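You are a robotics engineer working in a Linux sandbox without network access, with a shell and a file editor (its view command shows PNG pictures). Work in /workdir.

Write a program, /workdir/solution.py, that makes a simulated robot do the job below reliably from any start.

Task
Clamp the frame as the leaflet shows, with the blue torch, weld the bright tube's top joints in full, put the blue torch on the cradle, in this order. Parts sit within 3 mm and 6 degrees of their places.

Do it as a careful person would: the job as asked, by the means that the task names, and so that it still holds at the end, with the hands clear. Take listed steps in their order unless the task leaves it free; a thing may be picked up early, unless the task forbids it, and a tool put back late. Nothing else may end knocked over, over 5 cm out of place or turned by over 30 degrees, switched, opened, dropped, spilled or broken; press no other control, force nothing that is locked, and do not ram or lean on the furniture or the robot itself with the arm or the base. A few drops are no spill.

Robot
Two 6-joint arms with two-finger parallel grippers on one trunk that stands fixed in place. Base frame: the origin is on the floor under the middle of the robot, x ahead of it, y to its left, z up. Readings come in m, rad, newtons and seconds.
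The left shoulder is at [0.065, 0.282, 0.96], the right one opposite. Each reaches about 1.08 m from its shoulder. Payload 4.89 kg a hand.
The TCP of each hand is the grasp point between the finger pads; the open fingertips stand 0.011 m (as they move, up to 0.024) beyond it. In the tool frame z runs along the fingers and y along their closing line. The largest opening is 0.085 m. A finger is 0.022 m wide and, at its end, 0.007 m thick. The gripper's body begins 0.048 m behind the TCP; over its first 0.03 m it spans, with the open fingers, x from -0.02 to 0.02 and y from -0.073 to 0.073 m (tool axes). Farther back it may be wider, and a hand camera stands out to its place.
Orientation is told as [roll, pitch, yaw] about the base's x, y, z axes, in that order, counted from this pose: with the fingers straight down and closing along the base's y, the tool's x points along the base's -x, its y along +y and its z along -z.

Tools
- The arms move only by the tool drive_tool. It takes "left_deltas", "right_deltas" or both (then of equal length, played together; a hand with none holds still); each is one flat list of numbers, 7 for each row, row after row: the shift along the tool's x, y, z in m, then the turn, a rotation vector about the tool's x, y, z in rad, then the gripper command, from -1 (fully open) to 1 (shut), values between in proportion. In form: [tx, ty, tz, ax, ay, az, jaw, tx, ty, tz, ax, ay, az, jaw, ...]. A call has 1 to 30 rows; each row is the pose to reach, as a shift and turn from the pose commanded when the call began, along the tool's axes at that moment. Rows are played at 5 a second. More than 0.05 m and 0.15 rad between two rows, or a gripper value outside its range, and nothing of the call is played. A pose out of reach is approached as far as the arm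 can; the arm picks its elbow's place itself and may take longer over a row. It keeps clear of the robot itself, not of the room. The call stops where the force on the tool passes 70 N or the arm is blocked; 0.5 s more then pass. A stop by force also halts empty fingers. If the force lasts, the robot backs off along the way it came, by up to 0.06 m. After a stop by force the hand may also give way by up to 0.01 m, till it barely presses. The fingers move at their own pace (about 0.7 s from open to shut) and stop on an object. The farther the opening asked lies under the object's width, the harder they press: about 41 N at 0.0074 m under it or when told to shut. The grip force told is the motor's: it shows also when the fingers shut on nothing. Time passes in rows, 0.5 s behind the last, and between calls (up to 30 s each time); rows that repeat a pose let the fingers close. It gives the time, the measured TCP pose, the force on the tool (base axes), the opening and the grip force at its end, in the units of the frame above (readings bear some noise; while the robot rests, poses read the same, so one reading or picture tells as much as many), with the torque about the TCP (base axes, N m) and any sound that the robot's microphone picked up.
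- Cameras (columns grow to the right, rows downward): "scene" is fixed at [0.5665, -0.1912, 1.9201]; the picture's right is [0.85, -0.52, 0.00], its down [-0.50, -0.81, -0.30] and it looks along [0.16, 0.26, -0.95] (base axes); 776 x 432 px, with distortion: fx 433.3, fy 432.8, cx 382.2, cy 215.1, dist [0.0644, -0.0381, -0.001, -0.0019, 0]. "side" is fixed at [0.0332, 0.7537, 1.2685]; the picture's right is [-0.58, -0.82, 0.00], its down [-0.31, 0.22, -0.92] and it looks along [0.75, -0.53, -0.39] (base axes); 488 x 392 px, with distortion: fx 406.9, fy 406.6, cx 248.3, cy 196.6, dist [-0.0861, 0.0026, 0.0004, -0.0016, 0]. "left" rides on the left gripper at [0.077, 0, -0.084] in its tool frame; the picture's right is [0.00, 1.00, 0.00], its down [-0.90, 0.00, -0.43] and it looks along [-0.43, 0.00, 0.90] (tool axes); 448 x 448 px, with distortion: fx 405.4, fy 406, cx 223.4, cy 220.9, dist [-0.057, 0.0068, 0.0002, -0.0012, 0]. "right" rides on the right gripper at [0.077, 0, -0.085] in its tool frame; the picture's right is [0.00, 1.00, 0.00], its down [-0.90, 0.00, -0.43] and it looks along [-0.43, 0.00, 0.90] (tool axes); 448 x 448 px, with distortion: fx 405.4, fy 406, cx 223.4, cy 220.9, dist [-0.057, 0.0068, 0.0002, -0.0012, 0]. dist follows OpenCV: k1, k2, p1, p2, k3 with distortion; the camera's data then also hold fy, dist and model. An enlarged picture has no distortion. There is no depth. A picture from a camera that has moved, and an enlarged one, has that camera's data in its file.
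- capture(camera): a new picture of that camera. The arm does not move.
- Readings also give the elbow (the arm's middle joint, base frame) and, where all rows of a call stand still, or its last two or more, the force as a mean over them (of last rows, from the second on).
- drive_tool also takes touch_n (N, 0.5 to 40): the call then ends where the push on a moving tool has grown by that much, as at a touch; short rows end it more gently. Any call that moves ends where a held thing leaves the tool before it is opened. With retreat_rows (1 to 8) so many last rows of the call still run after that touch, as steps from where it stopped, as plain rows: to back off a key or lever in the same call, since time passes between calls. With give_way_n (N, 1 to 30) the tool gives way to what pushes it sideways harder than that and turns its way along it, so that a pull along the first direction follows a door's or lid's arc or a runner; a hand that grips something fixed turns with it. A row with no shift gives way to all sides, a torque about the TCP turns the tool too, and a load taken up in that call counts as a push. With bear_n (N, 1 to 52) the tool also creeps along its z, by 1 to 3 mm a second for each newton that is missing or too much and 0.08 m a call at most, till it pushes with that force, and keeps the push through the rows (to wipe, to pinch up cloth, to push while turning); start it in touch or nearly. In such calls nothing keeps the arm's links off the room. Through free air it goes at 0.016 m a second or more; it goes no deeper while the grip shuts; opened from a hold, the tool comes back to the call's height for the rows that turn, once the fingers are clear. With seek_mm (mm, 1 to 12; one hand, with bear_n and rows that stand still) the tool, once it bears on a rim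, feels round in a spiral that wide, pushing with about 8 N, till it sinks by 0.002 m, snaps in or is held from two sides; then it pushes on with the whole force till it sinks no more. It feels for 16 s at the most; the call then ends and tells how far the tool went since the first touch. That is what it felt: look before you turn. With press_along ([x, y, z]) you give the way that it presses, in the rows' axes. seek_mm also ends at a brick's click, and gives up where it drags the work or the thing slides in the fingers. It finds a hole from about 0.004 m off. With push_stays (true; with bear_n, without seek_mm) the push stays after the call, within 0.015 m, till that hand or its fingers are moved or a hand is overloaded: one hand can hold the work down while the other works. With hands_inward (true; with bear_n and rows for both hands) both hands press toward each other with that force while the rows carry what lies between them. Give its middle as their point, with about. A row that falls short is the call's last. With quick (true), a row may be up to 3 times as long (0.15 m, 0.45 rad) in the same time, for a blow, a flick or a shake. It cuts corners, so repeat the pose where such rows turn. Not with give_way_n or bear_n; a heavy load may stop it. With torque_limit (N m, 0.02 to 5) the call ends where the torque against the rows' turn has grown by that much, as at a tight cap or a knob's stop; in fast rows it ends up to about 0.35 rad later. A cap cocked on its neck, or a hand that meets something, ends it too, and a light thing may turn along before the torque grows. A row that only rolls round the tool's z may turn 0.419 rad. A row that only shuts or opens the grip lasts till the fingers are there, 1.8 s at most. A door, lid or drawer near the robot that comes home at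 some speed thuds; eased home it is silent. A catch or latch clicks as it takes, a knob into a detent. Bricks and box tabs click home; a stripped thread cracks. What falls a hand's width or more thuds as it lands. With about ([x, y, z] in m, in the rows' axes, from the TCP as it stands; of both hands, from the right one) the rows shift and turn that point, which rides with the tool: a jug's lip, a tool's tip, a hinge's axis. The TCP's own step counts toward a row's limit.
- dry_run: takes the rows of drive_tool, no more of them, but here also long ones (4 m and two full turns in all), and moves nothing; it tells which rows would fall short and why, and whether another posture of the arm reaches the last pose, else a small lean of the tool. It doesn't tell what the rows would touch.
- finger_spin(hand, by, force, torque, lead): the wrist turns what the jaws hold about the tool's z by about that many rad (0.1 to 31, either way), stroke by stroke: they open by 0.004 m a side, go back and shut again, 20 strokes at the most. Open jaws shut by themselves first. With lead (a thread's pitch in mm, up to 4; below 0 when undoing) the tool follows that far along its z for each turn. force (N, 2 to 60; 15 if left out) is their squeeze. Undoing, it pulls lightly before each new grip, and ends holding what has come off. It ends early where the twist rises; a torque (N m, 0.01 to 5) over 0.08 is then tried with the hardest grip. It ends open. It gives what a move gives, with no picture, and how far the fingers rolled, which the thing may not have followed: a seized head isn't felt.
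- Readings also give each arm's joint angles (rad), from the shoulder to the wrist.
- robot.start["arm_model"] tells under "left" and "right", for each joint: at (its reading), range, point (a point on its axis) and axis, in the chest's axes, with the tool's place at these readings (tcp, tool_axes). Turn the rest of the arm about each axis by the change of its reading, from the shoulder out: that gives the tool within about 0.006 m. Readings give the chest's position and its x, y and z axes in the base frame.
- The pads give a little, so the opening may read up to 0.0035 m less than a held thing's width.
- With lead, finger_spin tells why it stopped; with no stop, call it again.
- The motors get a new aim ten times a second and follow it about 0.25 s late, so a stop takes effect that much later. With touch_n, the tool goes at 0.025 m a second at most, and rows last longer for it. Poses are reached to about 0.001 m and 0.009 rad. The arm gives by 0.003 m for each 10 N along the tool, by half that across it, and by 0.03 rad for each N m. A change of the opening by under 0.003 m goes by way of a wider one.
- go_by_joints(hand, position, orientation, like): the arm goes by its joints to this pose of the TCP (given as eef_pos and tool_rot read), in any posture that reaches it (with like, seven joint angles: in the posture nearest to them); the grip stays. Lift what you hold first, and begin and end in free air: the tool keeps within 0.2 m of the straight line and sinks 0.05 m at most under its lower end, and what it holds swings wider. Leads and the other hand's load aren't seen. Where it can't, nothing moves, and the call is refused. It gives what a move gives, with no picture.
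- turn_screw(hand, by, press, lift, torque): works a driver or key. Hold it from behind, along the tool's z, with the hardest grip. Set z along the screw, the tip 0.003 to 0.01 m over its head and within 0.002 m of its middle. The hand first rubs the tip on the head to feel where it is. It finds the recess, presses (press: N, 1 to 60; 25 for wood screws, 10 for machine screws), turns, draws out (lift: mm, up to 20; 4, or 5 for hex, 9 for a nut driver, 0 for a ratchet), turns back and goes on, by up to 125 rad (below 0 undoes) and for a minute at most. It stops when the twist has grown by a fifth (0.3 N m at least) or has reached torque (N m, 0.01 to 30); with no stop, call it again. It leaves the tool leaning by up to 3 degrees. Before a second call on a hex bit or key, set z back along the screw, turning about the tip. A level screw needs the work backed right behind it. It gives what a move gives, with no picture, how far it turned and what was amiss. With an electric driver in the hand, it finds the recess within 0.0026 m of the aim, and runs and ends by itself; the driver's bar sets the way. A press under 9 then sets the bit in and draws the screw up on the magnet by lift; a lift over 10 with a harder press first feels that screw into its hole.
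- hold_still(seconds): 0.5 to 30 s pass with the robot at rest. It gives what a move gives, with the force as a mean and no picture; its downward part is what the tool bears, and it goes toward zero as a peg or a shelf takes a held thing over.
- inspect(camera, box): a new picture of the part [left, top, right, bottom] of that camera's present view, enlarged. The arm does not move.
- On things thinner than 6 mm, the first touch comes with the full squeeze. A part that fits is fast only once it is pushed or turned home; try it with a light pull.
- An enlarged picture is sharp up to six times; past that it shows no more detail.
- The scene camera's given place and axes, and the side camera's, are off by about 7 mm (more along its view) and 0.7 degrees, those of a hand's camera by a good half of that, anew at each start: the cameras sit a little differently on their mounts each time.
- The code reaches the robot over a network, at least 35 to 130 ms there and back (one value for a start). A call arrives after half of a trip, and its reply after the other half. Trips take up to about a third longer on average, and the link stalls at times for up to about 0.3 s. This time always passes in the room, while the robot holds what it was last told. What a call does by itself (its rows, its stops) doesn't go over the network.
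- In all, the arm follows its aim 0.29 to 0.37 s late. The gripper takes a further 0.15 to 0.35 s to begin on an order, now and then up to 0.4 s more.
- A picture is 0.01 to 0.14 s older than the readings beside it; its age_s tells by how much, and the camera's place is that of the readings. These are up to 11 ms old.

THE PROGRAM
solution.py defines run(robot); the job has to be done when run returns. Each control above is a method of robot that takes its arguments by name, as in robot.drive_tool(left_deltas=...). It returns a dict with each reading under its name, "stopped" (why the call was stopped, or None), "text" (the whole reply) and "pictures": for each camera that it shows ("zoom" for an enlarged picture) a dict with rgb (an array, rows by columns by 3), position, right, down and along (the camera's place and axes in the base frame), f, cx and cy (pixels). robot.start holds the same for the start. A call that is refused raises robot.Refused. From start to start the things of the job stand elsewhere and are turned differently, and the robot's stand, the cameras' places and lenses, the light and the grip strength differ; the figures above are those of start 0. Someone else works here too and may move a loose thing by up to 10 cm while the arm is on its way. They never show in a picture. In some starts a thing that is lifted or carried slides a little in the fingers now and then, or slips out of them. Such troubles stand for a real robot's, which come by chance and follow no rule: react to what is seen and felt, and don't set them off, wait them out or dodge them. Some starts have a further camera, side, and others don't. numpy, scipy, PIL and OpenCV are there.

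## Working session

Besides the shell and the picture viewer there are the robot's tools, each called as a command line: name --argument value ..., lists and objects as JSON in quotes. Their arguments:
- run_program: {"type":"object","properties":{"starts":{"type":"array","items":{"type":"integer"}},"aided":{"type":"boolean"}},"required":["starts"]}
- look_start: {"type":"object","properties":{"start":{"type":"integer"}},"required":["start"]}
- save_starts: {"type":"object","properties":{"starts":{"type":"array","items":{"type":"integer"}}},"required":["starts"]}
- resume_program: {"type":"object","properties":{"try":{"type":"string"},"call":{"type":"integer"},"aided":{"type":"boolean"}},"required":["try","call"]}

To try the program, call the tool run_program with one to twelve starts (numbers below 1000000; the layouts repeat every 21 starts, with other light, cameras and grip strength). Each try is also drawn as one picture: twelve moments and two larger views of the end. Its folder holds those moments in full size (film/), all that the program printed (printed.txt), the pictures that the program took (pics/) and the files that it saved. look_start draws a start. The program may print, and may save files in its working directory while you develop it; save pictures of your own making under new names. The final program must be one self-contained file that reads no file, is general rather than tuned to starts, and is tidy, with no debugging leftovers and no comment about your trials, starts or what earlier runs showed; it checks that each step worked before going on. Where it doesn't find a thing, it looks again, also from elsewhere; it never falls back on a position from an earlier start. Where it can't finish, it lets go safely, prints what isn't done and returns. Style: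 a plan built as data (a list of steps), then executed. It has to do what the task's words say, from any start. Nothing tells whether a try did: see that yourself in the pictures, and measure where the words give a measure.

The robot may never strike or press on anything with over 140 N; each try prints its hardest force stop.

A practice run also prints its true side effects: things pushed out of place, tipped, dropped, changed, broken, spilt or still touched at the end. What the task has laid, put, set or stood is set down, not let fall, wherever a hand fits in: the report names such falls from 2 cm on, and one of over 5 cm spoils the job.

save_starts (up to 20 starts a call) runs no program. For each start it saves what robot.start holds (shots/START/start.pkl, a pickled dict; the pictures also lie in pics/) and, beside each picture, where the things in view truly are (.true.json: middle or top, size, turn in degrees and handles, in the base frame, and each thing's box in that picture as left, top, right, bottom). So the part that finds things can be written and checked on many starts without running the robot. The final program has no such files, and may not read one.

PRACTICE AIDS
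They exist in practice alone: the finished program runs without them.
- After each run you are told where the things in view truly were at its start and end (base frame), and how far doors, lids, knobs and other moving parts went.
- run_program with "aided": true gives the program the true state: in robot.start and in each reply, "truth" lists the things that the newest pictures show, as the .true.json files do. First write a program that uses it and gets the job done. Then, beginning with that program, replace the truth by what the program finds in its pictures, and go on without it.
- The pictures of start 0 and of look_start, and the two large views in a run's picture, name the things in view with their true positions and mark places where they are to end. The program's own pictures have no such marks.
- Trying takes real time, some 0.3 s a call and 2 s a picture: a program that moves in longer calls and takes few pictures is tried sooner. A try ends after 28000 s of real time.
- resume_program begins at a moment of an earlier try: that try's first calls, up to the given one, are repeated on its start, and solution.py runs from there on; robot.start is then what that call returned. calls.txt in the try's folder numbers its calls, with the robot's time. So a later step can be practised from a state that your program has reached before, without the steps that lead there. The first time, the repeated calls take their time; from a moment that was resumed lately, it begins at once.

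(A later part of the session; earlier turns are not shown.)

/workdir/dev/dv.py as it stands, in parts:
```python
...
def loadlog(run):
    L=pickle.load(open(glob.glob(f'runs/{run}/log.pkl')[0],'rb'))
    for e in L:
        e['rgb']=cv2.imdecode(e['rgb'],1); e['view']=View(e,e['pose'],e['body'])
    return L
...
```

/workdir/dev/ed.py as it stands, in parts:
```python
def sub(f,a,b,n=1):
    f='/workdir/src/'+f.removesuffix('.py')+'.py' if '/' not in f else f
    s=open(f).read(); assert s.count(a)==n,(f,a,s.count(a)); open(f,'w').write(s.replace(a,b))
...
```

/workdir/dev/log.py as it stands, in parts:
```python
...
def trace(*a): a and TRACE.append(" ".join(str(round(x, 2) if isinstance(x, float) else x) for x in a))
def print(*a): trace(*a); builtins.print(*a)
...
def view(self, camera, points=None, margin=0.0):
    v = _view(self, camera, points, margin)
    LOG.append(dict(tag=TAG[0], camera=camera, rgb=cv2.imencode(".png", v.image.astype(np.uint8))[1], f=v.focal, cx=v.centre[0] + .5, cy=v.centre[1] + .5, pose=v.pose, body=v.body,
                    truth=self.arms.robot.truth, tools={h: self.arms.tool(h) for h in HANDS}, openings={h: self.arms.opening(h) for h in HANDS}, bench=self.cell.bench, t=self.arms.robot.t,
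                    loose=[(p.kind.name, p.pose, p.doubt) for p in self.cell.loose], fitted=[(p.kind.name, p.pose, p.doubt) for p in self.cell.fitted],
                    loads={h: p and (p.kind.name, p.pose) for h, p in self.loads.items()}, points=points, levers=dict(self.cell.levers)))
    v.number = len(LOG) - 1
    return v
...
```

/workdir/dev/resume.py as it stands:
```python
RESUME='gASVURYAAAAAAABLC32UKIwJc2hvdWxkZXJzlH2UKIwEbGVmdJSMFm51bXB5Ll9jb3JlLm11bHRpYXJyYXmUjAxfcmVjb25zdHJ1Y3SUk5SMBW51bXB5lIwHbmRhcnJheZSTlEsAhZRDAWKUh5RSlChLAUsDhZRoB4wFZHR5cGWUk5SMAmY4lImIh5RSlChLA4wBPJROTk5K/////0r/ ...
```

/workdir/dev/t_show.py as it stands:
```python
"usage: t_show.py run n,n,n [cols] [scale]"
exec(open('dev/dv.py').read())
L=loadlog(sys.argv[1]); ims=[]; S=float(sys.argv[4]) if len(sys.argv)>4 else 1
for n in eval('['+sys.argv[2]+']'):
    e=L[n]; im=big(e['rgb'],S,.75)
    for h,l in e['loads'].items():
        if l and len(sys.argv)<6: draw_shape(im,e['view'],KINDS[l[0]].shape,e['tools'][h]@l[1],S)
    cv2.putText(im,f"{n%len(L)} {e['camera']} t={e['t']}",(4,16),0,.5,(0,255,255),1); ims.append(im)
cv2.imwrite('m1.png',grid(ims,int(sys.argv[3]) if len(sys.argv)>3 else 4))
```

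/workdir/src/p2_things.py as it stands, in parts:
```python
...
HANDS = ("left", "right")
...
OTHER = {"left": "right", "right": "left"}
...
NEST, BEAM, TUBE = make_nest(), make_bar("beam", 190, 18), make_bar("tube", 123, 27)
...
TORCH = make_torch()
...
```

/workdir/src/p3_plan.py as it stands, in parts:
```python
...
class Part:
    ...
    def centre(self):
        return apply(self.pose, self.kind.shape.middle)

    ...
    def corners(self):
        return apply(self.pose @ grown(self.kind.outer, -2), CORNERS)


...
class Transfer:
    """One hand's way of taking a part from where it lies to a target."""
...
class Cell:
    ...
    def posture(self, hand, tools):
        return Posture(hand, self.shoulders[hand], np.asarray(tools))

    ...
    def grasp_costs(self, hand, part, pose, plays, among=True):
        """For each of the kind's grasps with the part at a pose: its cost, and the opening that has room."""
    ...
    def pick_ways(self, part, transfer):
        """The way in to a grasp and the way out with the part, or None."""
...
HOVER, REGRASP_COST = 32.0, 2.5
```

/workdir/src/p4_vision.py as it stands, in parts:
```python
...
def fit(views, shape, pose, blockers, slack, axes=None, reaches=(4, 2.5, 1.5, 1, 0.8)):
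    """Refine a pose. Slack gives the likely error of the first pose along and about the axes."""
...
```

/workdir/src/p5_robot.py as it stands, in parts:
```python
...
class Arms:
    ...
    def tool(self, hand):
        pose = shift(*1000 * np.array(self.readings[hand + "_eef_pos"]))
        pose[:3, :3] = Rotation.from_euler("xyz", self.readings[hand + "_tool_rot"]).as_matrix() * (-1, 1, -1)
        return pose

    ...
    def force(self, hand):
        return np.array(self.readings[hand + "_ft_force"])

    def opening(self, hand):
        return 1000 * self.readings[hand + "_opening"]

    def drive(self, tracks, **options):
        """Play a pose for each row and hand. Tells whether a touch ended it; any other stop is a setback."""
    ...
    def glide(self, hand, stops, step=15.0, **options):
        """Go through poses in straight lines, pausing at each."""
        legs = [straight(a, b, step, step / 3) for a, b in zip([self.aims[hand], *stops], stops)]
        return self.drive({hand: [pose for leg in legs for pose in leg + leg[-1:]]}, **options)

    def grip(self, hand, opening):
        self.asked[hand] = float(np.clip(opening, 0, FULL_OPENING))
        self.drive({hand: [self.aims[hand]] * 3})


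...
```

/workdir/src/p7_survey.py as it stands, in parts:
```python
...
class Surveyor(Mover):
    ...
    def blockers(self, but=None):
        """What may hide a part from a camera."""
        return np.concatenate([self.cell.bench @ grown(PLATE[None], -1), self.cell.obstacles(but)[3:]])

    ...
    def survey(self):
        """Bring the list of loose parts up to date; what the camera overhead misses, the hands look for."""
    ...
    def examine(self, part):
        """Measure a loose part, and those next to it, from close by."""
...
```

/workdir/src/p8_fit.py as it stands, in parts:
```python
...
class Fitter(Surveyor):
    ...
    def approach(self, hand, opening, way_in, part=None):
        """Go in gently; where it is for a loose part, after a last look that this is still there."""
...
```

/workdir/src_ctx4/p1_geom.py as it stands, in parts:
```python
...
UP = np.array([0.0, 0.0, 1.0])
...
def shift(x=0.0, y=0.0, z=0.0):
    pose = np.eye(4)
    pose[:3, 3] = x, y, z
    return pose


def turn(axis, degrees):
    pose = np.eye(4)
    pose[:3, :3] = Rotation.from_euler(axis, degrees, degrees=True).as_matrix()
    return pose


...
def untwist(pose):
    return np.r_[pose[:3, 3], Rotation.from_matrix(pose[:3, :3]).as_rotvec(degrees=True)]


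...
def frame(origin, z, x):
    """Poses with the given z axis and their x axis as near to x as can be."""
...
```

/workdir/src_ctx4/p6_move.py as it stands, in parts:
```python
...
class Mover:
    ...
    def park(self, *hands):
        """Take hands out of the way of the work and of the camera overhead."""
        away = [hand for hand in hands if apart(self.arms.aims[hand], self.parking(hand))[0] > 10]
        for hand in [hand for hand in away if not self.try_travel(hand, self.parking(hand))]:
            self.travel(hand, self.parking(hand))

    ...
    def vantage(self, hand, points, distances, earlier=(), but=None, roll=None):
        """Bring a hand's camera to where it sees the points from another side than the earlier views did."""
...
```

```bash
cd /workdir; cat > /tmp/q.py <<'E'
exec(open('dev/dv.py').read())
L=loadlog('022_start4')
for n,e in enumerate(L):
    if n>=63 and n<100: print(n,e['camera'],e['t'],[(t['name'],t['centre'],t['size'],t['yaw'],t['tilt']) for t in e['truth'] if 'beam' in t['name']], {h:untwist(v)[:3] for h,v in e['tools'].items()}['left'],e['openings']['left'])
print(untwist(L[-1]['bench']))
E
timeout 200 python3 -u /tmp/q.py | cut -c1-260 | head -30; sed -n '/== 5/,$p' runs/022_start4/trace.txt | cut -c1-220 | head -32; timeout 100 python3 -u dev/t_show.py 022_start4 '68,69,70,74,79,80' 3 1.1
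```

```text
63 scene 382.1 [('dark beam', [1.038, 0.201, 0.752], [0.19, 0.025, 0.025], 94.0, 0), ('dark beam', [0.831, 0.142, 0.752], [0.19, 0.025, 0.025], -180.0, 0)] [ 397.5  549.9 1047.5] 41.9
64 scene 382.1 [('dark beam', [1.038, 0.201, 0.752], [0.19, 0.025, 0.025], 94.0, 0), ('dark beam', [0.831, 0.142, 0.752], [0.19, 0.025, 0.025], -180.0, 0)] [ 397.5  549.9 1047.5] 41.9
65 scene 382.1 [('dark beam', [1.038, 0.201, 0.752], [0.19, 0.025, 0.025], 94.0, 0), ('dark beam', [0.831, 0.142, 0.752], [0.19, 0.025, 0.025], -180.0, 0)] [ 397.5  549.9 1047.5] 41.9
66 left 389.3 [('dark beam', [1.038, 0.201, 0.752], [0.19, 0.025, 0.025], 94.0, 0), ('dark beam', [0.831, 0.142, 0.752], [0.19, 0.025, 0.025], -180.0, 0)] [793.3 207.3 916.1] 41.9
67 left 393.4 [('dark beam', [1.038, 0.201, 0.752], [0.19, 0.025, 0.025], 94.0, 0), ('dark beam', [0.831, 0.142, 0.752], [0.19, 0.025, 0.025], -180.0, 0)] [678.  139.7 842.7] 41.9
68 left 402.8 [('dark beam', [1.038, 0.201, 0.752], [0.19, 0.025, 0.025], 94.0, 0), ('dark beam', [0.831, 0.142, 0.752], [0.19, 0.025, 0.025], -180.0, 0)] [953.7 183.4 911.2] 41.9
69 left 406.0 [('dark beam', [1.038, 0.201, 0.752], [0.19, 0.025, 0.025], 94.0, 0), ('dark beam', [0.831, 0.142, 0.752], [0.19, 0.025, 0.025], -180.0, 0)] [973.8 311.6 879.8] 41.9
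70 left 414.1 [('dark beam', [1.038, 0.201, 0.752], [0.19, 0.025, 0.025], 94.0, 0), ('dark beam', [0.831, 0.142, 0.752], [0.19, 0.025, 0.025], -180.0, 0)] [1025.9  204.9  824.7] 41.9
71 scene 427.1 [('dark beam', [1.038, 0.201, 0.752], [0.19, 0.025, 0.025], 93.0, 0), ('dark beam', [0.831, 0.142, 0.752], [0.19, 0.025, 0.025], -180.0, 0)] [ 399.9  548.4 1045.9] 41.2
72 scene 427.1 [('dark beam', [1.038, 0.201, 0.752], [0.19, 0.025, 0.025], 93.0, 0), ('dark beam', [0.831, 0.142, 0.752], [0.19, 0.025, 0.025], -180.0, 0)] [ 399.9  548.4 1045.9] 41.2
73 scene 427.1 [('dark beam', [1.038, 0.201, 0.752], [0.19, 0.025, 0.025], 93.0, 0), ('dark beam', [0.831, 0.142, 0.752], [0.19, 0.025, 0.025], -180.0, 0)] [ 399.9  548.4 1045.9] 41.2
74 left 438.9 [('dark beam', [1.038, 0.201, 0.752], [0.19, 0.025, 0.025], 93.0, 0), ('dark beam', [0.831, 0.142, 0.752], [0.19, 0.025, 0.025], -180.0, 0)] [795.7 210.  915.4] 41.2
75 left 442.1 [('dark beam', [1.038, 0.201, 0.752], [0.19, 0.025, 0.025], 93.0, 0), ('dark beam', [0.831, 0.142, 0.752], [0.19, 0.025, 0.025], -180.0, 0)] [678.2 140.3 844.5] 41.2
76 left 451.5 [('dark beam', [1.038, 0.201, 0.752], [0.19, 0.025, 0.025], 93.0, 0), ('dark beam', [0.831, 0.142, 0.752], [0.19, 0.025, 0.025], -180.0, 0)] [955.3 182.8 910. ] 41.2
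77 left 454.7 [('dark beam', [1.038, 0.201, 0.752], [0.19, 0.025, 0.025], 93.0, 0), ('dark beam', [0.831, 0.142, 0.752], [0.19, 0.025, 0.025], -180.0, 0)] [973.1 314.5 882.4] 41.2
78 left 463.0 [('dark beam', [1.038, 0.201, 0.752], [0.19, 0.025, 0.025], 93.0, 0), ('dark beam', [0.831, 0.142, 0.752], [0.19, 0.025, 0.025], -180.0, 0)] [1029.5  207.3  821.7] 41.2
79 scene 472.0 [('dark beam', [1.024, 0.119, 0.752], [0.19, 0.025, 0.025], 93.0, 0), ('dark beam', [0.831, 0.142, 0.752], [0.19, 0.025, 0.025], -180.0, 0)] [ 397.4  547.4 1048. ] 41.2
80 scene 472.0 [('dark beam', [1.024, 0.119, 0.752], [0.19, 0.025, 0.025], 93.0, 0), ('dark beam', [0.831, 0.142, 0.752], [0.19, 0.025, 0.025], -180.0, 0)] [ 397.4  547.4 1048. ] 41.2
81 scene 472.0 [('dark beam', [1.024, 0.119, 0.752], [0.19, 0.025, 0.025], 93.0, 0), ('dark beam', [0.831, 0.142, 0.752], [0.19, 0.025, 0.025], -180.0, 0)] [ 397.4  547.4 1048. ] 41.2
82 left 482.7 [('dark beam', [1.024, 0.119, 0.752], [0.19, 0.025, 0.025], 93.0, 0), ('dark beam', [0.831, 0.142, 0.752], [0.19, 0.025, 0.025], -180.0, 0)] [794.4 206.8 918.4] 41.2
83 left 485.9 [('dark beam', [1.024, 0.119, 0.752], [0.19, 0.025, 0.025], 93.0, 0), ('dark beam', [0.831, 0.142, 0.752], [0.19, 0.025, 0.025], -180.0, 0)] [678.3 145.4 841.1] 41.2
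84 left 496.1 [('dark beam', [1.024, 0.119, 0.752], [0.19, 0.025, 0.025], 93.0, 0), ('dark beam', [0.831, 0.142, 0.752], [0.19, 0.025, 0.025], -180.0, 0)] [932.7 118.7 905.5] 41.2
85 left 499.3 [('dark beam', [1.024, 0.119, 0.752], [0.19, 0.025, 0.025], 93.0, 0), ('dark beam', [0.831, 0.142, 0.752], [0.19, 0.025, 0.025], -180.0, 0)] [961.3 230.  881.8] 41.2
86 left 507.2 [('dark beam', [1.024, 0.119, 0.752], [0.19, 0.025, 0.025], 93.0, 0), ('dark beam', [0.831, 0.142, 0.752], [0.19, 0.025, 0.025], -180.0, 0)] [1014.4  145.9  823.5] 41.2
87 scene 523.4 [('dark beam', [1.022, 0.119, 0.752], [0.19, 0.025, 0.025], 93.0, 0), ('dark beam', [0.831, 0.142, 0.752], [0.19, 0.025, 0.025], -180.0, 0)] [ 399.9  549.5 1050.2] 40.9
88 scene 523.4 [('dark beam', [1.022, 0.119, 0.752], [0.19, 0.025, 0.025], 93.0, 0), ('dark beam', [0.831, 0.142, 0.752], [0.19, 0.025, 0.025], -180.0, 0)] [ 399.9  549.5 1050.2] 40.9
89 scene 523.4 [('dark beam', [1.022, 0.119, 0.752], [0.19, 0.025, 0.025], 93.0, 0), ('dark beam', [0.831, 0.142, 0.752], [0.19, 0.025, 0.025], -180.0, 0)] [ 399.9  549.5 1050.2] 40.9
90 left 534.5 [('dark beam', [1.022, 0.119, 0.752], [0.19, 0.025, 0.025], 93.0, 0), ('dark beam', [0.831, 0.142, 0.752], [0.19, 0.025, 0.025], -180.0, 0)] [794.9 212.2 910.6] 40.9
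91 left 537.8 [('dark beam', [1.022, 0.119, 0.752], [0.19, 0.025, 0.025], 93.0, 0), ('dark beam', [0.831, 0.142, 0.752], [0.19, 0.025, 0.025], -180.0, 0)] [675.  142.  846.6] 40.9
92 left 547.4 [('dark beam', [1.022, 0.119, 0.752], [0.19, 0.025, 0.025], 93.0, 0), ('dark beam', [0.831, 0.142, 0.752], [0.19, 0.025, 0.025], -180.0, 0)] [930.1 119.8 909.8] 40.9
== 5 lay the right beam in its nests   call 161 view 63 t 371 real 638
   off aim left [ 2.5  -0.7   2.3   0.17 -0.   -0.17] [ 0.09  1.03 -1.92 -0.08 -0.06 -0.04] [ 0.   0.7 -0.7] 378.3
   off aim right [ 1.9  -1.   -0.5  -0.11 -0.34  0.17] [ 0.14 -0.07  0.28  0.   -0.   -0.  ] [ 0.2  0.7 -1.1] 382.1
   unmoved torch 0.89 540 [-0.18  0.02  0.26  0.19  0.43 -0.24]
   unmoved tube 0.84 385 [-0.02 -0.02 -0.04  1.41  0.2   0.05]
   unmoved beam 0.87 519 [-0.01 -0.01 -0.04 -0.44  0.42 -0.16]
   unmoved beam 0.82 439 [ 0.04  0.03 -0.02  0.68 -0.27 -0.03]
   off aim left [-1.59  0.49 -2.25 -0.06 -0.19  0.  ] [ 1.83  0.54 -0.31  0.04 -0.06 -0.16] [-0.7  0.5  0.8] 389.3
   off aim left [-1.34 -0.75  1.71 -0.17  0.31  0.  ] [ 0.72  0.89 -1.89 -0.01 -0.2  -0.16] [-1.  -0.2 -0.1] 393.4
   examine beam 0.79 867 [ 0.75  1.61  0.11  0.    0.   -0.01] [-13.37 191.03 -19.39]
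   off aim left [ 0.43  2.63 -1.15  0.14 -0.06  0.04] [-0.22  0.37 -0.7  -0.13  0.02 -0.16] [ 0.7 -0.5 -0.9] 402.8
   examine beam 0.89 992 [-0.73 -0.62  0.04 -0.   -0.01  0.05] [193.63 250.64 -19.46]
  transfer left stage 5.8 25.0 41.0 [   4.71    0.     26.72 -179.32   -0.     15.69]
   off aim left [-0.34 -1.65 -1.11 -0.18  0.08  0.2 ] [ 0.75  1.15 -1.78 -0.17 -0.04 -0.37] [-0.5 -0.5  0.4] 414.1
   unmoved beam 0.95 395 [-0.58  0.61 -0.06 -0.6  -0.29  0.01]
   off aim left [1.05 1.59 0.74 0.31 0.14 0.04] [ 0.5  -0.   -2.56 -0.29  0.01 -0.23] [-0.5  0.5 -0.6] 417.2
  grip 27.6 [0.  0.  0.6] [0.03, 0.02, 0.04] [1.01 1.8  0.51 0.31 0.14 0.04]
lay the right beam in its nests: the fingers did not close well on the beam
   off aim left [ 0.1  -1.7   4.   -0.11 -0.23 -0.11] [ 1.38  1.78 -2.44 -0.06  0.18 -0.2 ] [ 0.1 -0.3 -0.1] 427.1
   unmoved torch 0.89 540 [-0.18  0.01  0.25  0.18  0.41 -0.23]
   unmoved tube 0.84 385 [-0.02 -0.02 -0.04  1.41  0.2   0.05]
   unmoved beam 0.7 439 [-0.6   0.4  -0.05 -1.33  0.09 -0.02]
   beam [193.22 251.36 -19.5 ] 0.81 0.86 519
   off aim left [-2.4   2.41 -1.75  0.07 -0.04  0.14] [ 1.45  0.59  0.36 -0.14  0.02 -0.28] [0.3 0.2 0.3] 438.9
   off aim left [-2.15 -1.76  0.13  0.26  0.02 -0.08] [-0.22  2.29 -0.87 -0.09 -0.01 -0.18] [-0.5 -0.8  0. ] 442.1
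   examine beam 0.79 896 [-0.27  0.02 -0.04  0.01  0.01 -0.01] [-13.63 191.05 -19.42]
   off aim left [-0.63  1.82  0.23 -0.09 -0.06  0.04] [-1.73  1.06 -0.78  0.09  0.01 -0.23] [-0.7  0.7  0.3] 451.5
   off aim left [ 2.14 -0.53 -4.12 -0.21 -0.02 -0.16] [-2.16  2.34 -0.62  0.03 -0.04 -0.21] [0.5 0.2 0.6] 454.7
   examine beam 0.87 992 [-0.53 -0.68  0.01 -0.   -0.03  0.1 ] [193.92 250.87 -19.49]
  transfer left stage 5.8 25.0 41.0 [   4.71    0.     26.72 -179.32   -0.     15.69]
   off aim left [ 2.26  0.42  2.53 -0.06 -0.07  0.21] [-0.39  1.78 -4.43 -0.16 -0.06 -0.35] [-0.5  0.2  0.7] 463.0
   unmoved beam 0.95 355 [-0.53  0.71 -0.02 -0.32 -0.07 -0.09]
```

View /workdir/m1.png

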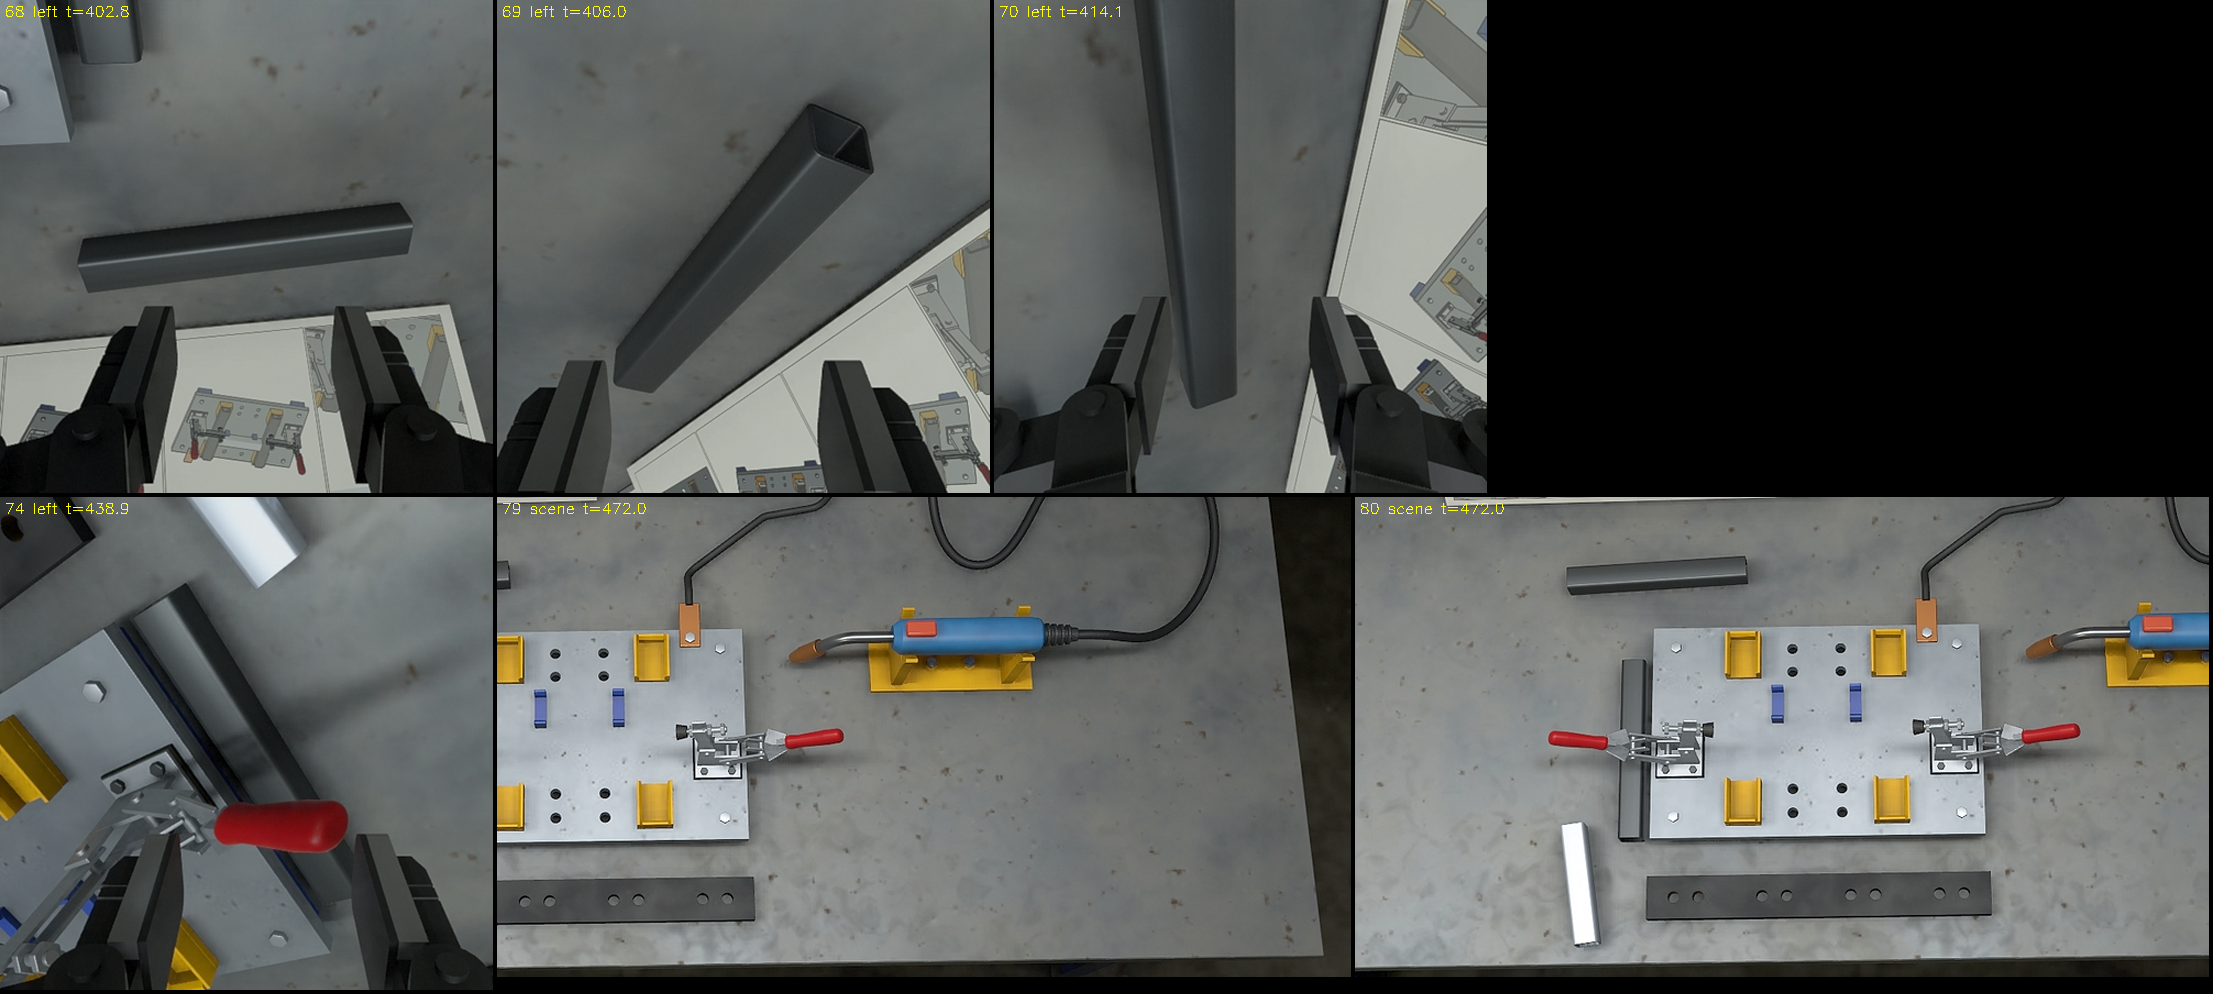

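```bash
cd /workdir; cat dev/main.py dev/mkresume.py dev/ed.py build.sh; cat src/p1_geom.py | sed -n 1,110p
```

```text
import base64, copy
STATES = {}
KINDS = {k.name: k for k in STOCK}
def snapshot(job):
    c = job.cell; P = lambda p: p and (p.kind.name, p.pose, p.doubt)
    return dict(shoulders=c.shoulders, bench=c.bench, leaflet=c.leaflet, levers=dict(c.levers), cradle=c.cradle, loose=[P(p) for p in c.loose], fitted=[P(p) for p in c.fitted],
                loads={h: P(p) for h, p in job.loads.items()}, aims=dict(job.arms.aims), sags=dict(job.arms.sags), clicks=job.arms.clicks, asked=dict(job.arms.asked), mounts=dict(job.cameras.mounts),
                lenses={n: dict(f=l["f"], cx=l["cx"], cy=l["cy"], rgb=np.zeros(np.shape(l["rgb"])[:2] + (0,))) for n, l in job.cameras.lenses.items()},
                readings={k: v for k, v in job.arms.readings.items() if k not in ("pictures", "truth")}, extra={k: copy.deepcopy(v) for k, v in vars(job).items() if k not in ("arms", "cameras", "cell", "loads")})
def restore(cls, robot, S):
    job = cls.__new__(cls); P = lambda p: p and Part(KINDS[p[0]], p[1], p[2])
    job.arms = a = Arms.__new__(Arms); a.robot, a.readings, a.aims, a.asked = robot, S["readings"], S["aims"], S["asked"]
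    a.clicks = S.get("clicks", 0); job.begun = set(); a.sags = S.get("sags") or {h: np.eye(4) for h in HANDS}
    job.cameras = k = Cameras.__new__(Cameras); k.robot, k.arms, k.lenses, k.mounts = robot, a, S["lenses"], S["mounts"]
    job.cell = c = Cell(S["shoulders"]); c.bench, c.leaflet, c.levers, c.cradle = (S[n] for n in ("bench", "leaflet", "levers", "cradle"))
    c.loose, c.fitted = [P(p) for p in S["loose"]], [P(p) for p in S["fitted"]]; job.loads = {h: P(p) for h, p in S["loads"].items()}
    if "torch" in S: c.cradle = c.bench @ shift(80, -370, 59) @ turn("z", 90); c.loose.append(Part(TORCH, c.cradle, 1.0))
    vars(job).update(S["extra"]); return job
def mark(job, n, tag):
    STATES[n] = dict(snapshot(job), calls=job.arms.robot.calls); TAG[0] = tag; trace("==", n, tag, "call", job.arms.robot.calls, "view", len(LOG), job.arms.robot.t)
JOB = [c for c in list(globals().values()) if isinstance(c, type) and issubclass(c, Mover)][-1]
def run(robot):
    spy = Spy(robot); t0 = time.time(); first = 0
    if "RESUME" in globals():
        first, S = pickle.loads(base64.b64decode(RESUME)); job = restore(JOB, spy, S); spy.calls = S.get("calls", 0)
    else: job = JOB(spy)
    try:
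        if "experiment" in globals(): experiment(job)
        else:
          for number, step in list(enumerate(PLAN))[first:globals().get("LAST_STEP")]:
            STATES[number] = dict(snapshot(job), calls=spy.calls); TAG[0] = step[0]
            trace("== %d %s   call %d view %d t %.0f real %.0f" % (number, step[0], spy.calls, len(LOG), spy.t, time.time() - t0))
            if not carry_out(job, *step): print("NOT DONE"); break
          else: STATES[number + 1] = dict(snapshot(job), calls=spy.calls); print("== end   call %d t %.0f real %.0f" % (spy.calls, spy.t, time.time() - t0))
    except Exception:
        trace(traceback.format_exc()); builtins.print(traceback.format_exc()[-300:])
    save_log(); pickle.dump(STATES, open("states.pkl", "wb"))
"usage: mkresume.py run step [last]  -> dev/resume.py"
import sys,pickle,base64
S=pickle.load(open(f'runs/{sys.argv[1]}/states.pkl','rb')); n=int(sys.argv[2])
open('dev/resume.py','w').write("\nRESUME=%r\n"%base64.b64encode(pickle.dumps((n,S[n]))).decode()+(f"LAST_STEP={sys.argv[3]}\n" if len(sys.argv)>3 else ""))
print('call',S[n]['calls'],'steps',sorted(S))
def sub(f,a,b,n=1):
    f='/workdir/src/'+f.removesuffix('.py')+'.py' if '/' not in f else f
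    s=open(f).read(); assert s.count(a)==n,(f,a,s.count(a)); open(f,'w').write(s.replace(a,b))
def cut(f,a,b,new=''):
    "replace from the start of a up to (not including) b; b=None: to the end"
    f='/workdir/src/'+f.removesuffix('.py')+'.py' if '/' not in f else f
    s=open(f).read(); assert s.count(a)==1,(f,a,s.count(a)); i=s.index(a); j=len(s) if b is None else s.index(b,i+1); open(f,'w').write(s[:i]+new+s[j:])
#!/bin/bash
# usage: build.sh            -> final program (trace lines stripped)
#        build.sh files...   -> dev program
cd /workdir
if [ $# -eq 0 ]; then cat src/p[0-9]*_*.py | grep -vE '^ *trace\(' > solution.py; else cat src/p[0-9]*_*.py "$@" > solution.py; fi
python3 -c "import solution"
"""Clamp an H frame in its fixture, weld the tube's top joints and put the torch back.

Lengths are in mm and angles in degrees. A pose is a 4 x 4 matrix in the robot's base frame unless
said otherwise. The bench frame has its origin in the middle of the fixture plate's top, x toward the
leaflet and y along the plate. A box is a pose whose columns are scaled to its half sizes.
"""
import itertools
from dataclasses import dataclass

import cv2
import numpy as np
from numpy.linalg import inv, norm
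from scipy import ndimage
from scipy.optimize import least_squares
from scipy.spatial import ConvexHull
from scipy.spatial.transform import Rotation


class Setback(Exception):
    """An attempt at a step did not work."""


# ---------------------------------------------------------------------------------------- geometry

UP = np.array([0.0, 0.0, 1.0])
CORNERS = np.array(list(itertools.product((-1.0, 1.0), repeat=3)))
NEXT, LAST = [1, 2, 0], [2, 0, 1]


def cross(a, b):
    return a[..., NEXT] * b[..., LAST] - a[..., LAST] * b[..., NEXT]


def shift(x=0.0, y=0.0, z=0.0):
    pose = np.eye(4)
    pose[:3, 3] = x, y, z
    return pose


def turn(axis, degrees):
    pose = np.eye(4)
    pose[:3, :3] = Rotation.from_euler(axis, degrees, degrees=True).as_matrix()
    return pose


def twist(six):
    """The poses of shifts and rotation vectors."""
    six = np.asarray(six, float)
    pose = np.zeros(six.shape[:-1] + (4, 4))
    pose[..., :3, :3] = Rotation.from_rotvec(six[..., 3:], degrees=True).as_matrix()
    pose[..., :3, 3], pose[..., 3, 3] = six[..., :3], 1
    return pose


def untwist(pose):
    return np.r_[pose[:3, 3], Rotation.from_matrix(pose[:3, :3]).as_rotvec(degrees=True)]


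def apart(a, b):
    """Distance and angle between two poses."""
    six = untwist(inv(a) @ b)
    return norm(six[:3]), norm(six[3:])


def unit(vectors):
    return vectors / np.maximum(norm(vectors, axis=-1, keepdims=True), 1e-9)


def frame(origin, z, x):
    """Poses with the given z axis and their x axis as near to x as can be."""
    origin, z, x = np.broadcast_arrays(origin, unit(np.asarray(z, float)), np.asarray(x, float))
    y = unit(cross(z, x))
    pose = np.zeros(origin.shape[:-1] + (4, 4))
    pose[..., :3, :] = np.stack([cross(y, z), y, z, origin], axis=-1)
    pose[..., 3, 3] = 1
    return pose


def apply(pose, points):
    return np.asarray(points, float) @ pose[:3, :3].T + pose[:3, 3]


def straight(start, goal, step, angle=7.0):
    """Evenly spaced poses after start, up to goal."""
    six = untwist(inv(start) @ goal)
    count = int(np.ceil(max(norm(six[:3]) / step, norm(six[3:]) / angle, 1)))
    return [start @ twist(six * k / count) for k in range(1, count + 1)]


def box(x0, x1, y0, y1, z0, z1):
    centre = shift((x0 + x1) / 2, (y0 + y1) / 2, (z0 + z1) / 2)
    return centre @ np.diag([abs(x1 - x0) / 2, abs(y1 - y0) / 2, abs(z1 - z0) / 2, 1])


def rod(start, end, radius, extra=0.0):
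    """Square boxes from start to end, reaching past both by extra."""
    start, end = np.asarray(start, float), np.asarray(end, float)
    boxes = frame((start + end) / 2, end - start, np.array([0.001, 0.002, 1.0]))
    boxes[..., :3, :2] *= radius
    boxes[..., :3, 2] *= norm(end - start, axis=-1, keepdims=True) / 2 + extra
    return boxes


def grown(boxes, margin):
    boxes = boxes.copy()
    boxes[..., :3, :3] *= 1 + margin / norm(boxes[..., :3, :3], axis=-2, keepdims=True)
    return boxes


def separation(a, b):
```

```bash
cd /workdir; cat > dev/mkresume.py <<'E'
"usage: mkresume.py run:step,run:step [last]  -> dev/resume.py"
import sys,pickle,base64
out=[]
for item in sys.argv[1].split(','):
    run,n=item.split(':'); n=int(n); S=pickle.load(open(f'runs/{run}/states.pkl','rb'))
    out.append((S[n]['readings']['t'],base64.b64encode(pickle.dumps((n,S[n]))).decode())); print(run,'call',S[n]['calls'],'t',out[-1][0],'steps',sorted(S))
open('dev/resume.py','w').write("\nRESUMES=%r\n"%out+(f"LAST_STEP={sys.argv[2]}\n" if len(sys.argv)>2 else ""))
E
python3 - <<'E'
exec(open('dev/ed.py').read())
sub('dev/main.py','''    if "RESUME" in globals():
        first, S = pickle.loads(base64.b64decode(RESUME));''','''    if "RESUMES" in globals():
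        first, S = pickle.loads(base64.b64decode(min(RESUMES, key=lambda r: abs(r[0] - robot.start["t"]))[1]));''')
E
cat > dev/e9.py <<'E'

def experiment(job):
    cell, arms = job.cell, job.arms
    job.survey()
    beams = [p for p in cell.loose if p.kind is BEAM]
    part = max(beams, key=lambda p: p.centre[0]) if beams else next(p for p in cell.loose if p.kind is TORCH)
    kind = part.kind
    for angle in ((8, 4, 14, 22) if beams else (4, 8, 14)):
        job.examine(part)
        pose = max((part.pose @ s for s in kind.symmetries), key=lambda o: o[2, 2])
        pose = frame(pose[:3, 3], UP, pose[:3, 0]); part.pose = pose
        options = []
        for hand in HANDS:
            for sign in (-1, 1):
                source = shift(z=1) @ pose @ turn("x", sign * angle)
                costs, openings = cell.grasp_costs(hand, part, source, (16.,))
                costs = costs + kind.costs
                options += [Transfer(costs[k], hand, kind.grasps[k], kind.widths[k], openings[k], pose, source, source) for k in np.nonzero(np.isfinite(costs))[0]]
        transfer = next((t for t in sorted(options, key=lambda t: t.cost)[:20] if cell.pick_ways(part, t)), None)
        if transfer is None: trace("no way", angle, len(options)); continue
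        hand = transfer.hand; tool = transfer.source @ transfer.grasp
        trace("ANGLE", angle, hand, transfer.cost, untwist(transfer.grasp), cell.posture(hand, tool).stretch)
        way_in, way_out = cell.pick_ways(part, transfer)
        job.approach(hand, transfer.opening, [*way_in, tool])
        def state(tag): trace("  ", tag, "opening", arms.opening(hand), "F", arms.force(hand), "T", arms.readings[hand + "_wrist_torque"], "off", untwist(inv(tool) @ arms.tool(hand)))
        arms.grip(hand, 0); state("shut")
        arms.drive({hand: [arms.aims[hand]] * 10}); state("2 s later")
        cell.loose.remove(part); job.loads[hand] = load = Part(kind, inv(transfer.grasp))
        arms.glide(hand, [shift(z=34) @ tool], 4); state("lifted")
        arms.drive({hand: [arms.aims[hand]] * 25}); state("5 s later")
        held = Part(kind, arms.tool(hand) @ load.pose); views = [job.view(hand, held.corners(), 15)]
        if job.vantage(OTHER[hand], held.corners(), kind.ranges, views): views.append(job.view(OTHER[hand], held.corners(), 35))
        for start in (held.pose, held.pose @ inv(transfer.source) @ shift(z=1) @ pose):
            f = fit(views, kind.shape, start, job.blockers(), (2, 2, 2, 4, 2, 2), start)
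            trace("   seen", round(f.support, 2), untwist(inv(held.pose) @ f.pose))
        job.park(OTHER[hand]); state("seen")
        touched = arms.glide(hand, [shift(z=-1) @ tool], 3, touch_n=9); state(f"lowered {touched}")
        job.loads[hand] = None; cell.loose.append(part)
        arms.grip(hand, transfer.opening); state("opened")
        arms.glide(hand, [shift(z=HOVER + 15) @ arms.aims[hand]], 8)
    job.examine(part)
E
python3 dev/mkresume.py 022_start4:5,022_start2:10 && ./build.sh dev/log.py dev/main.py dev/resume.py dev/e9.py
```

```text
022_start4 call 161 t 371.4 steps [0, 1, 2, 3, 4, 5]
022_start2 call 319 t 721.2 steps [0, 1, 2, 3, 4, 5, 6, 7, 8, 9, 10]
```

resume_program --try "022_start4" --call 161 --aided true

```text
start 4: the program ran to its end; ended at 501 s after 55 calls; force stops 0; side effects: none; picture: runs/023_start4/film.png
truly, at the start (base frame, m): yellow nest middle [0.676, 0.082, 0.757], turned 0.0 degrees; yellow nest middle [1.022, -0.085, 0.756], turned -18.0 degrees; yellow nest middle [0.631, -0.165, 0.754], turned -162.0 degrees; yellow nest middle [0.719, -0.39, 0.756], turned 72.0 degrees; dark beam middle [1.038, 0.201, 0.752], turned 94.0 degrees; dark beam middle [0.831, 0.142, 0.752], turned -180.0 degrees; bright tube middle [0.69, 0.192, 0.752], turned -172.0 degrees; blue torch middle [0.925, -0.409, 0.806], turned -90.0 degrees; cradle top [0.925, -0.42, 0.813], turned -90.0 degrees; left fixture clamp arm middle [0.817, 0.068, 0.861], turned to 80.0 degrees (shut -2.0, open 82.0); right fixture clamp lever middle [0.817, -0.263, 0.833], turned to 60.0 degrees (shut 0.0, open 60.0); left fixture clamp lever middle [0.817, 0.163, 0.833], turned to 60.0 degrees (shut 0.0, open 60.0); right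 fixture clamp arm middle [0.817, -0.168, 0.861], turned to 80.0 degrees (shut -2.0, open 82.0); blue torch trigger middle [0.925, -0.39, 0.853], slid to -0.0 (shut 0.0, open 0.005)
truly, at the end (base frame, m): yellow nest middle [0.923, 0.025, 0.776], turned 90.0 degrees; yellow nest middle [1.03, -0.086, 0.754], turned -15.0 degrees; yellow nest middle [0.767, 0.025, 0.776], turned -90.0 degrees; yellow nest middle [0.923, -0.125, 0.776], turned 90.0 degrees; dark beam middle [1.05, 0.206, 0.752], turned 95.0 degrees; dark beam middle [0.831, 0.142, 0.752], turned -180.0 degrees; bright tube middle [0.69, 0.192, 0.752], turned -172.0 degrees; blue torch middle [0.925, -0.409, 0.806], turned -90.0 degrees; cradle top [0.925, -0.42, 0.813], turned -90.0 degrees; left fixture clamp lever middle [0.817, 0.163, 0.833], turned to 60.0 degrees (shut 0.0, open 60.0); left fixture clamp arm middle [0.817, 0.068, 0.861], turned to 80.0 degrees (shut -2.0, open 82.0); leaflet middle [1.209, 0.142, 0.872], turned -89.0 degrees; right fixture clamp arm middle [0.817, -0.168, 0.861], turned to 80.0 degrees (shut -2.0, open 82.0)
truly, parts that move: left fixture clamp arm turns from -2 (shut) to 82 (open) degrees: 80 at the start, 80 to 80 on the way, 80 at the end; right fixture clamp lever turns from 0 (shut) to 60 (open) degrees: 60 at the start, 60 to 60 on the way, 60 at the end; left fixture clamp lever turns from 0 (shut) to 60 (open) degrees: 60 at the start, 60 to 60 on the way, 60 at the end; right fixture clamp arm turns from -2 (shut) to 82 (open) degrees: 80 at the start, 80 to 80 on the way, 80 at the end; blue torch trigger slides from 0 (shut) to 5 (open) mm: -0 at the start, -0 to -0 on the way, -0 at the end; orange welder switch turns from 0 (shut) to 90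 (open) degrees: 90 at the start, 90 to 90 on the way, 90 at the end; orange welder dial turns from -120 (shut) to 120 (open) degrees: -0 at the start, -0 to -0 on the way, -0 at the end
```

resume_program --try "022_start2" --call 319 --aided true

```text
start 2: the program ran to its end; ended at 863 s after 63 calls; force stops 0; side effects: none; picture: runs/024_start2/film.png
truly, at the start (base frame, m): yellow nest middle [0.683, 0.018, 0.754], turned 12.0 degrees; yellow nest middle [0.819, -0.346, 0.756], turned 41.0 degrees; yellow nest middle [0.909, -0.31, 0.756], turned -100.0 degrees; yellow nest middle [1.036, -0.203, 0.756], turned -64.0 degrees; dark beam middle [0.912, 0.247, 0.752], turned 167.0 degrees; dark beam middle [0.95, 0.322, 0.752], turned 1.0 degrees; bright tube middle [0.946, 0.421, 0.752], turned 0.0 degrees; blue torch middle [0.975, -0.409, 0.806], turned -90.0 degrees; cradle top [0.975, -0.42, 0.813], turned -90.0 degrees; right fixture clamp lever middle [0.867, -0.263, 0.833], turned to 60.0 degrees (shut 0.0, open 60.0); right fixture clamp arm middle [0.867, -0.168, 0.861], turned to 80.0 degrees (shut -2.0, open 82.0); left fixture clamp arm middle [0.867, 0.068, 0.861], turned to 80.0 degrees (shut -2.0, open 82.0); left fixture clamp lever middle [0.867, 0.163, 0.833], turned to 60.0 degrees (shut 0.0, open 60.0); blue torch trigger middle [0.975, -0.39, 0.853], slid to -0.0 (shut 0.0, open 0.005)
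truly, at the end (base frame, m): yellow nest middle [0.973, 0.025, 0.776], turned 90.0 degrees; yellow nest middle [0.972, -0.125, 0.776], turned 90.0 degrees; yellow nest middle [0.817, 0.025, 0.776], turned -90.0 degrees; yellow nest middle [0.817, -0.125, 0.776], turned -90.0 degrees; dark beam middle [0.895, -0.126, 0.79], turned -180.0 degrees; dark beam middle [0.894, 0.025, 0.79], turned 0.0 degrees; bright tube middle [0.919, -0.049, 0.79], turned 90.0 degrees; blue torch middle [0.976, -0.41, 0.806], turned -90.0 degrees; cradle top [0.975, -0.42, 0.813], turned -90.0 degrees; blue torch trigger middle [0.976, -0.391, 0.853], slid to -0.0 (shut 0.0, open 0.005); right fixture clamp lever middle [0.867, -0.202, 0.871], turned to 0.0 degrees (shut 0.0, open 60.0); right fixture clamp arm middle [0.867, -0.14, 0.823], turned to 0.0 degrees (shut -2.0, open 82.0); orange welder dial middle [1.208, -0.418, 0.88], turned to -0.0 degrees (shut -120.0, open 120.0); blue torch lead middle [1.114, -0.601, 0.76]; orange welder switch middle [1.208, -0.344, 0.88], turned to 90.0 degrees (shut 0.0, open 90.0)
truly, parts that move: right fixture clamp lever turns from 0 (shut) to 60 (open) degrees: 60 at the start, -0 to 60 on the way, 0 at the end; right fixture clamp arm turns from -2 (shut) to 82 (open) degrees: 80 at the start, 0 to 80 on the way, 0 at the end; left fixture clamp arm turns from -2 (shut) to 82 (open) degrees: 80 at the start, 80 to 80 on the way, 80 at the end; left fixture clamp lever turns from 0 (shut) to 60 (open) degrees: 60 at the start, 60 to 60 on the way, 60 at the end; blue torch trigger slides from 0 (shut) to 5 (open) mm: -0 at the start, -0 to -0 on the way, -0 at the end; orange welder switch turns from 0 (shut) to 90 (open) degrees: 90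 at the start, 90 to 90 on the way, 90 at the end; orange welder dial turns from -120 (shut) to 120 (open) degrees: -0 at the start, -0 to -0 on the way, -0 at the end
```

```bash
cd /workdir; for r in 023_start4 024_start2; do grep -v "off aim\|unmoved" runs/$r/trace.txt | cut -c1-190; done
```

```text
   examine beam 0.78 941 [-0.44 -0.48 -0.1  -0.   -0.   -0.06] [193.47 250.92 -19.61]
no way 8 0
   examine beam 0.74 933 [ 0.   -0.14 -0.03 -0.01 -0.01  0.09] [193.62 250.94 -19.64]
no way 4 0
   examine beam 0.89 933 [-0.2  -0.06 -0.08 -0.01 -0.01 -0.03] [193.69 250.74 -19.71]
ANGLE 14 left 5.4 [  61.56    0.     23.49 -173.87   -0.     46.59] 803.6
   shut opening 27.7 F [-0.8  1.   1.3] T [-0.06, 0.04, 0.03] off [-1.17  1.49 -0.06 -0.18 -0.01 -0.26]
   2 s later opening 27.7 F [0.7 1.1 1. ] T [-0.01, 0.02, -0.01] off [-1.17  1.49 -0.06 -0.29 -0.01 -0.26]
   lifted opening 25.1 F [ 0.1  0.1 -3.6] T [0.16, 0.03, 0.02] off [-17.34   7.69 -27.26   0.07  -0.03   0.2 ]
   5 s later opening 25.1 F [ 0.4  0.  -2.3] T [0.18, 0.05, -0.01] off [-17.25   7.7  -27.31   0.07  -0.03   0.2 ]
   seen 0.87 [ 1.65  0.72 -6.36  1.37 -3.98 -0.29]
   seen 0.88 [ 1.66  0.72 -6.35  1.53 -3.98 -0.28]
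   seen opening 25.1 F [-0.5 -0.2 -2.8] T [0.14, 0.04, 0.01] off [-17.2    7.83 -27.42   0.07  -0.03   0.2 ]
   lowered True opening 25.1 F [-0.1  0.8  0.9] T [-0.12, 0.02, -0.02] off [-0.99  0.79 -4.77 -0.13 -0.62 -0.02]
   opened opening 41.0 F [ 0.1 -0.3 -0.6] T [0.02, 0.02, -0.02] off [-0.99  0.79 -4.77 -0.13 -0.62 -0.02]
   examine beam 0.83 991 [ 2.02 -1.26  0.19 -0.   -0.    1.43] [194.83 252.84 -19.52]
ANGLE 22 left 2.19 [ -0.     0.    27.13   0.   180.     0.  ] 804.57
   shut opening 27.3 F [ 2.5 -0.5  2.3] T [0.04, -0.05, 0.0] off [ 0.78 -0.06 -1.41  0.12  0.27 -0.09]
   2 s later opening 27.3 F [0.6 0.2 3.1] T [-0.11, -0.01, -0.04] off [ 0.77  0.04 -1.45  0.    0.27 -0.09]
   lifted opening 27.3 F [-0.5 -0.1 -2.6] T [-0.01, 0.01, -0.03] off [  0.31 -13.5  -30.82  -0.11   0.27  -0.09]
   5 s later opening 27.3 F [-1.3  0.6 -2.9] T [-0.01, 0.04, 0.0] off [  0.32 -13.59 -30.78  -0.11   0.27  -0.09]
   seen 0.66 [ 1.57  0.83 -0.33  2.09  0.01 -0.29]
   seen 0.92 [ 1.53  2.64 -1.41 22.13 -0.2  -0.1 ]
   seen opening 26.8 F [ 0.  -0.6 -2.5] T [0.01, 0.05, 0.01] off [  0.93 -13.69 -30.64  -0.11   0.27  -0.09]
   lowered True opening 0.0 F [0.2 0.9 6. ] T [-0.03, -0.06, -0.02] off [ 0.06 -4.73 -7.72  0.52 -0.1   0.06]
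   opened opening 41.6 F [0.1 0.9 0.5] T [0.02, 0.02, 0.04] off [ 0.1  -5.23 -7.63  0.52  0.01  0.01]
   examine beam 0.57 912 [  1.35 -10.53   0.08  -0.    -0.     0.63] [205.2  255.1  -19.44]
   examine torch 0.72 994 [ 0.1   0.16  0.05 -2.03  0.46 -0.29] [  79.71 -370.     59.06]
ANGLE 4 right 1.23 [-10.     0.    11.43   0.   180.     0.  ] 795.63
   shut opening 33.9 F [0.4 1.3 0.8] T [0.09, 0.04, 0.02] off [-1.44 -0.28 -0.41  0.41  0.28 -0.13]
   2 s later opening 33.9 F [-0.6 -1.1  0.1] T [0.11, 0.03, 0.03] off [-1.34 -0.28 -0.41  0.41  0.28 -0.13]
   lifted opening 33.9 F [ 0.  -0.7 -2.7] T [0.02, -0.01, -0.03] off [  0.86  -2.7  -33.32   0.01  -0.18  -0.09]
   5 s later opening 33.9 F [ 0.4  0.6 -3.5] T [0.05, 0.0, 0.02] off [  0.76  -2.7  -33.32   0.01  -0.18  -0.09]
   seen 0.53 [-1.29 -0.5  -0.87 -1.55  0.1  -0.29]
   seen 0.56 [-1.23 -0.27 -0.68 -0.72 -0.02 -0.21]
   seen opening 33.9 F [-0.2  0.7 -3. ] T [0.09, -0.01, 0.03] off [  0.36  -3.11 -33.49   0.01  -0.18  -0.09]
   lowered False opening 33.9 F [-0.4  0.1  0.4] T [-0.18, 0.03, -0.07] off [-0.04  0.1  -0.54  0.01  0.11  0.  ]
   opened opening 50.3 F [-1.1  1.   0.4] T [0.01, 0.01, -0.03] off [-0.14  0.18  0.56  0.01  0.11  0.  ]
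   examine torch 0.83 869 [-0.53 -1.21  0.72 -0.28  0.12 -0.25] [  80.92 -370.54   59.77]
ANGLE 8 right 0.92 [-10.     0.    11.43   0.   180.     0.  ] 778.74
   shut opening 36.1 F [-5.  -0.8  0.5] T [0.0, 0.11, 0.08] off [-0.57 -0.18 -0.68 -0.32  0.07 -0.31]
   2 s later opening 36.1 F [-5.2 -0.9  0.5] T [0.0, 0.17, 0.09] off [-0.57 -0.18 -0.68 -0.38  0.07 -0.36]
   lifted opening 34.3 F [-0.5  0.4 -2.3] T [0.08, 0.01, 0.02] off [ -0.97  -5.37 -33.98  -0.09  -0.08  -0.17]
   5 s later opening 34.3 F [-0.6 -0.5 -3.1] T [0.07, 0.04, 0.0] off [ -0.97  -5.37 -33.98  -0.09  -0.08  -0.17]
   seen 0.61 [-1.61 -0.23 -3.49  0.99 -0.26  0.11]
   seen 0.6 [-1.26 -0.15 -3.51  1.88 -0.35  0.13]
   seen opening 34.3 F [-1.2  0.4 -2. ] T [0.07, 0.02, -0.02] off [ -1.37  -5.23 -33.8   -0.09  -0.08  -0.17]
   lowered True opening 34.1 F [ 0.2  0.5 -1.8] T [-0.03, 0.02, -0.02] off [-0.16  0.4  -5.1   0.31  0.03  0.22]
   opened opening 50.3 F [-0.1  0.3 -0.3] T [0.03, 0.01, 0.02] off [-0.06  0.4  -5.1   0.42  0.03  0.22]
   examine torch 0.84 867 [ 0.34  0.15 -0.45  0.1   0.16  0.47] [  80.77 -370.19   59.33]
ANGLE 14 right 0.62 [-10.     0.    11.43   0.   180.     0.  ] 752.4
   shut opening 37.6 F [-3.4  0.7  0.3] T [0.0, 0.0, -0.02] off [-0.24  0.07  0.42 -0.31  0.22  0.18]
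   2 s later opening 37.6 F [-3.3  0.9  0.1] T [0.0, 0.02, 0.0] off [-0.24  0.07  0.42 -0.31  0.22  0.18]
   lifted opening 37.6 F [ 0.2  0.1 -3.2] T [0.07, -0.01, 0.0] off [  0.36  -8.23 -32.86   0.09  -0.35  -0.21]
   5 s later opening 37.6 F [-0.8  0.  -3.2] T [0.05, 0.04, -0.01] off [  0.36  -8.32 -32.83   0.09  -0.35  -0.21]
   seen 0.7 [-0.87 -0.4  -1.1   9.13  0.11  0.04]
   seen 0.68 [-1.11 -0.44 -1.45 11.68 -0.19  0.08]
   seen opening 37.6 F [-0.8 -0.1 -2.8] T [0.05, 0.03, 0.01] off [  0.46  -8.44 -32.91   0.09  -0.35  -0.21]
   lowered False opening 37.6 F [-0.6  0.2 -1.3] T [-0.04, 0.06, 0.02] off [ 0.46  0.    0.13 -0.31  0.22  0.18]
   opened opening 49.8 F [ 0.1 -0.7 -0.6] T [0.0, 0.02, 0.0] off [ 0.36  0.02  0.64 -0.31  0.22  0.18]
   examine torch 0.83 872 [-0.81 -0.64  0.34 -0.09  0.19 -0.16] [  81.41 -371.01   59.66]
```

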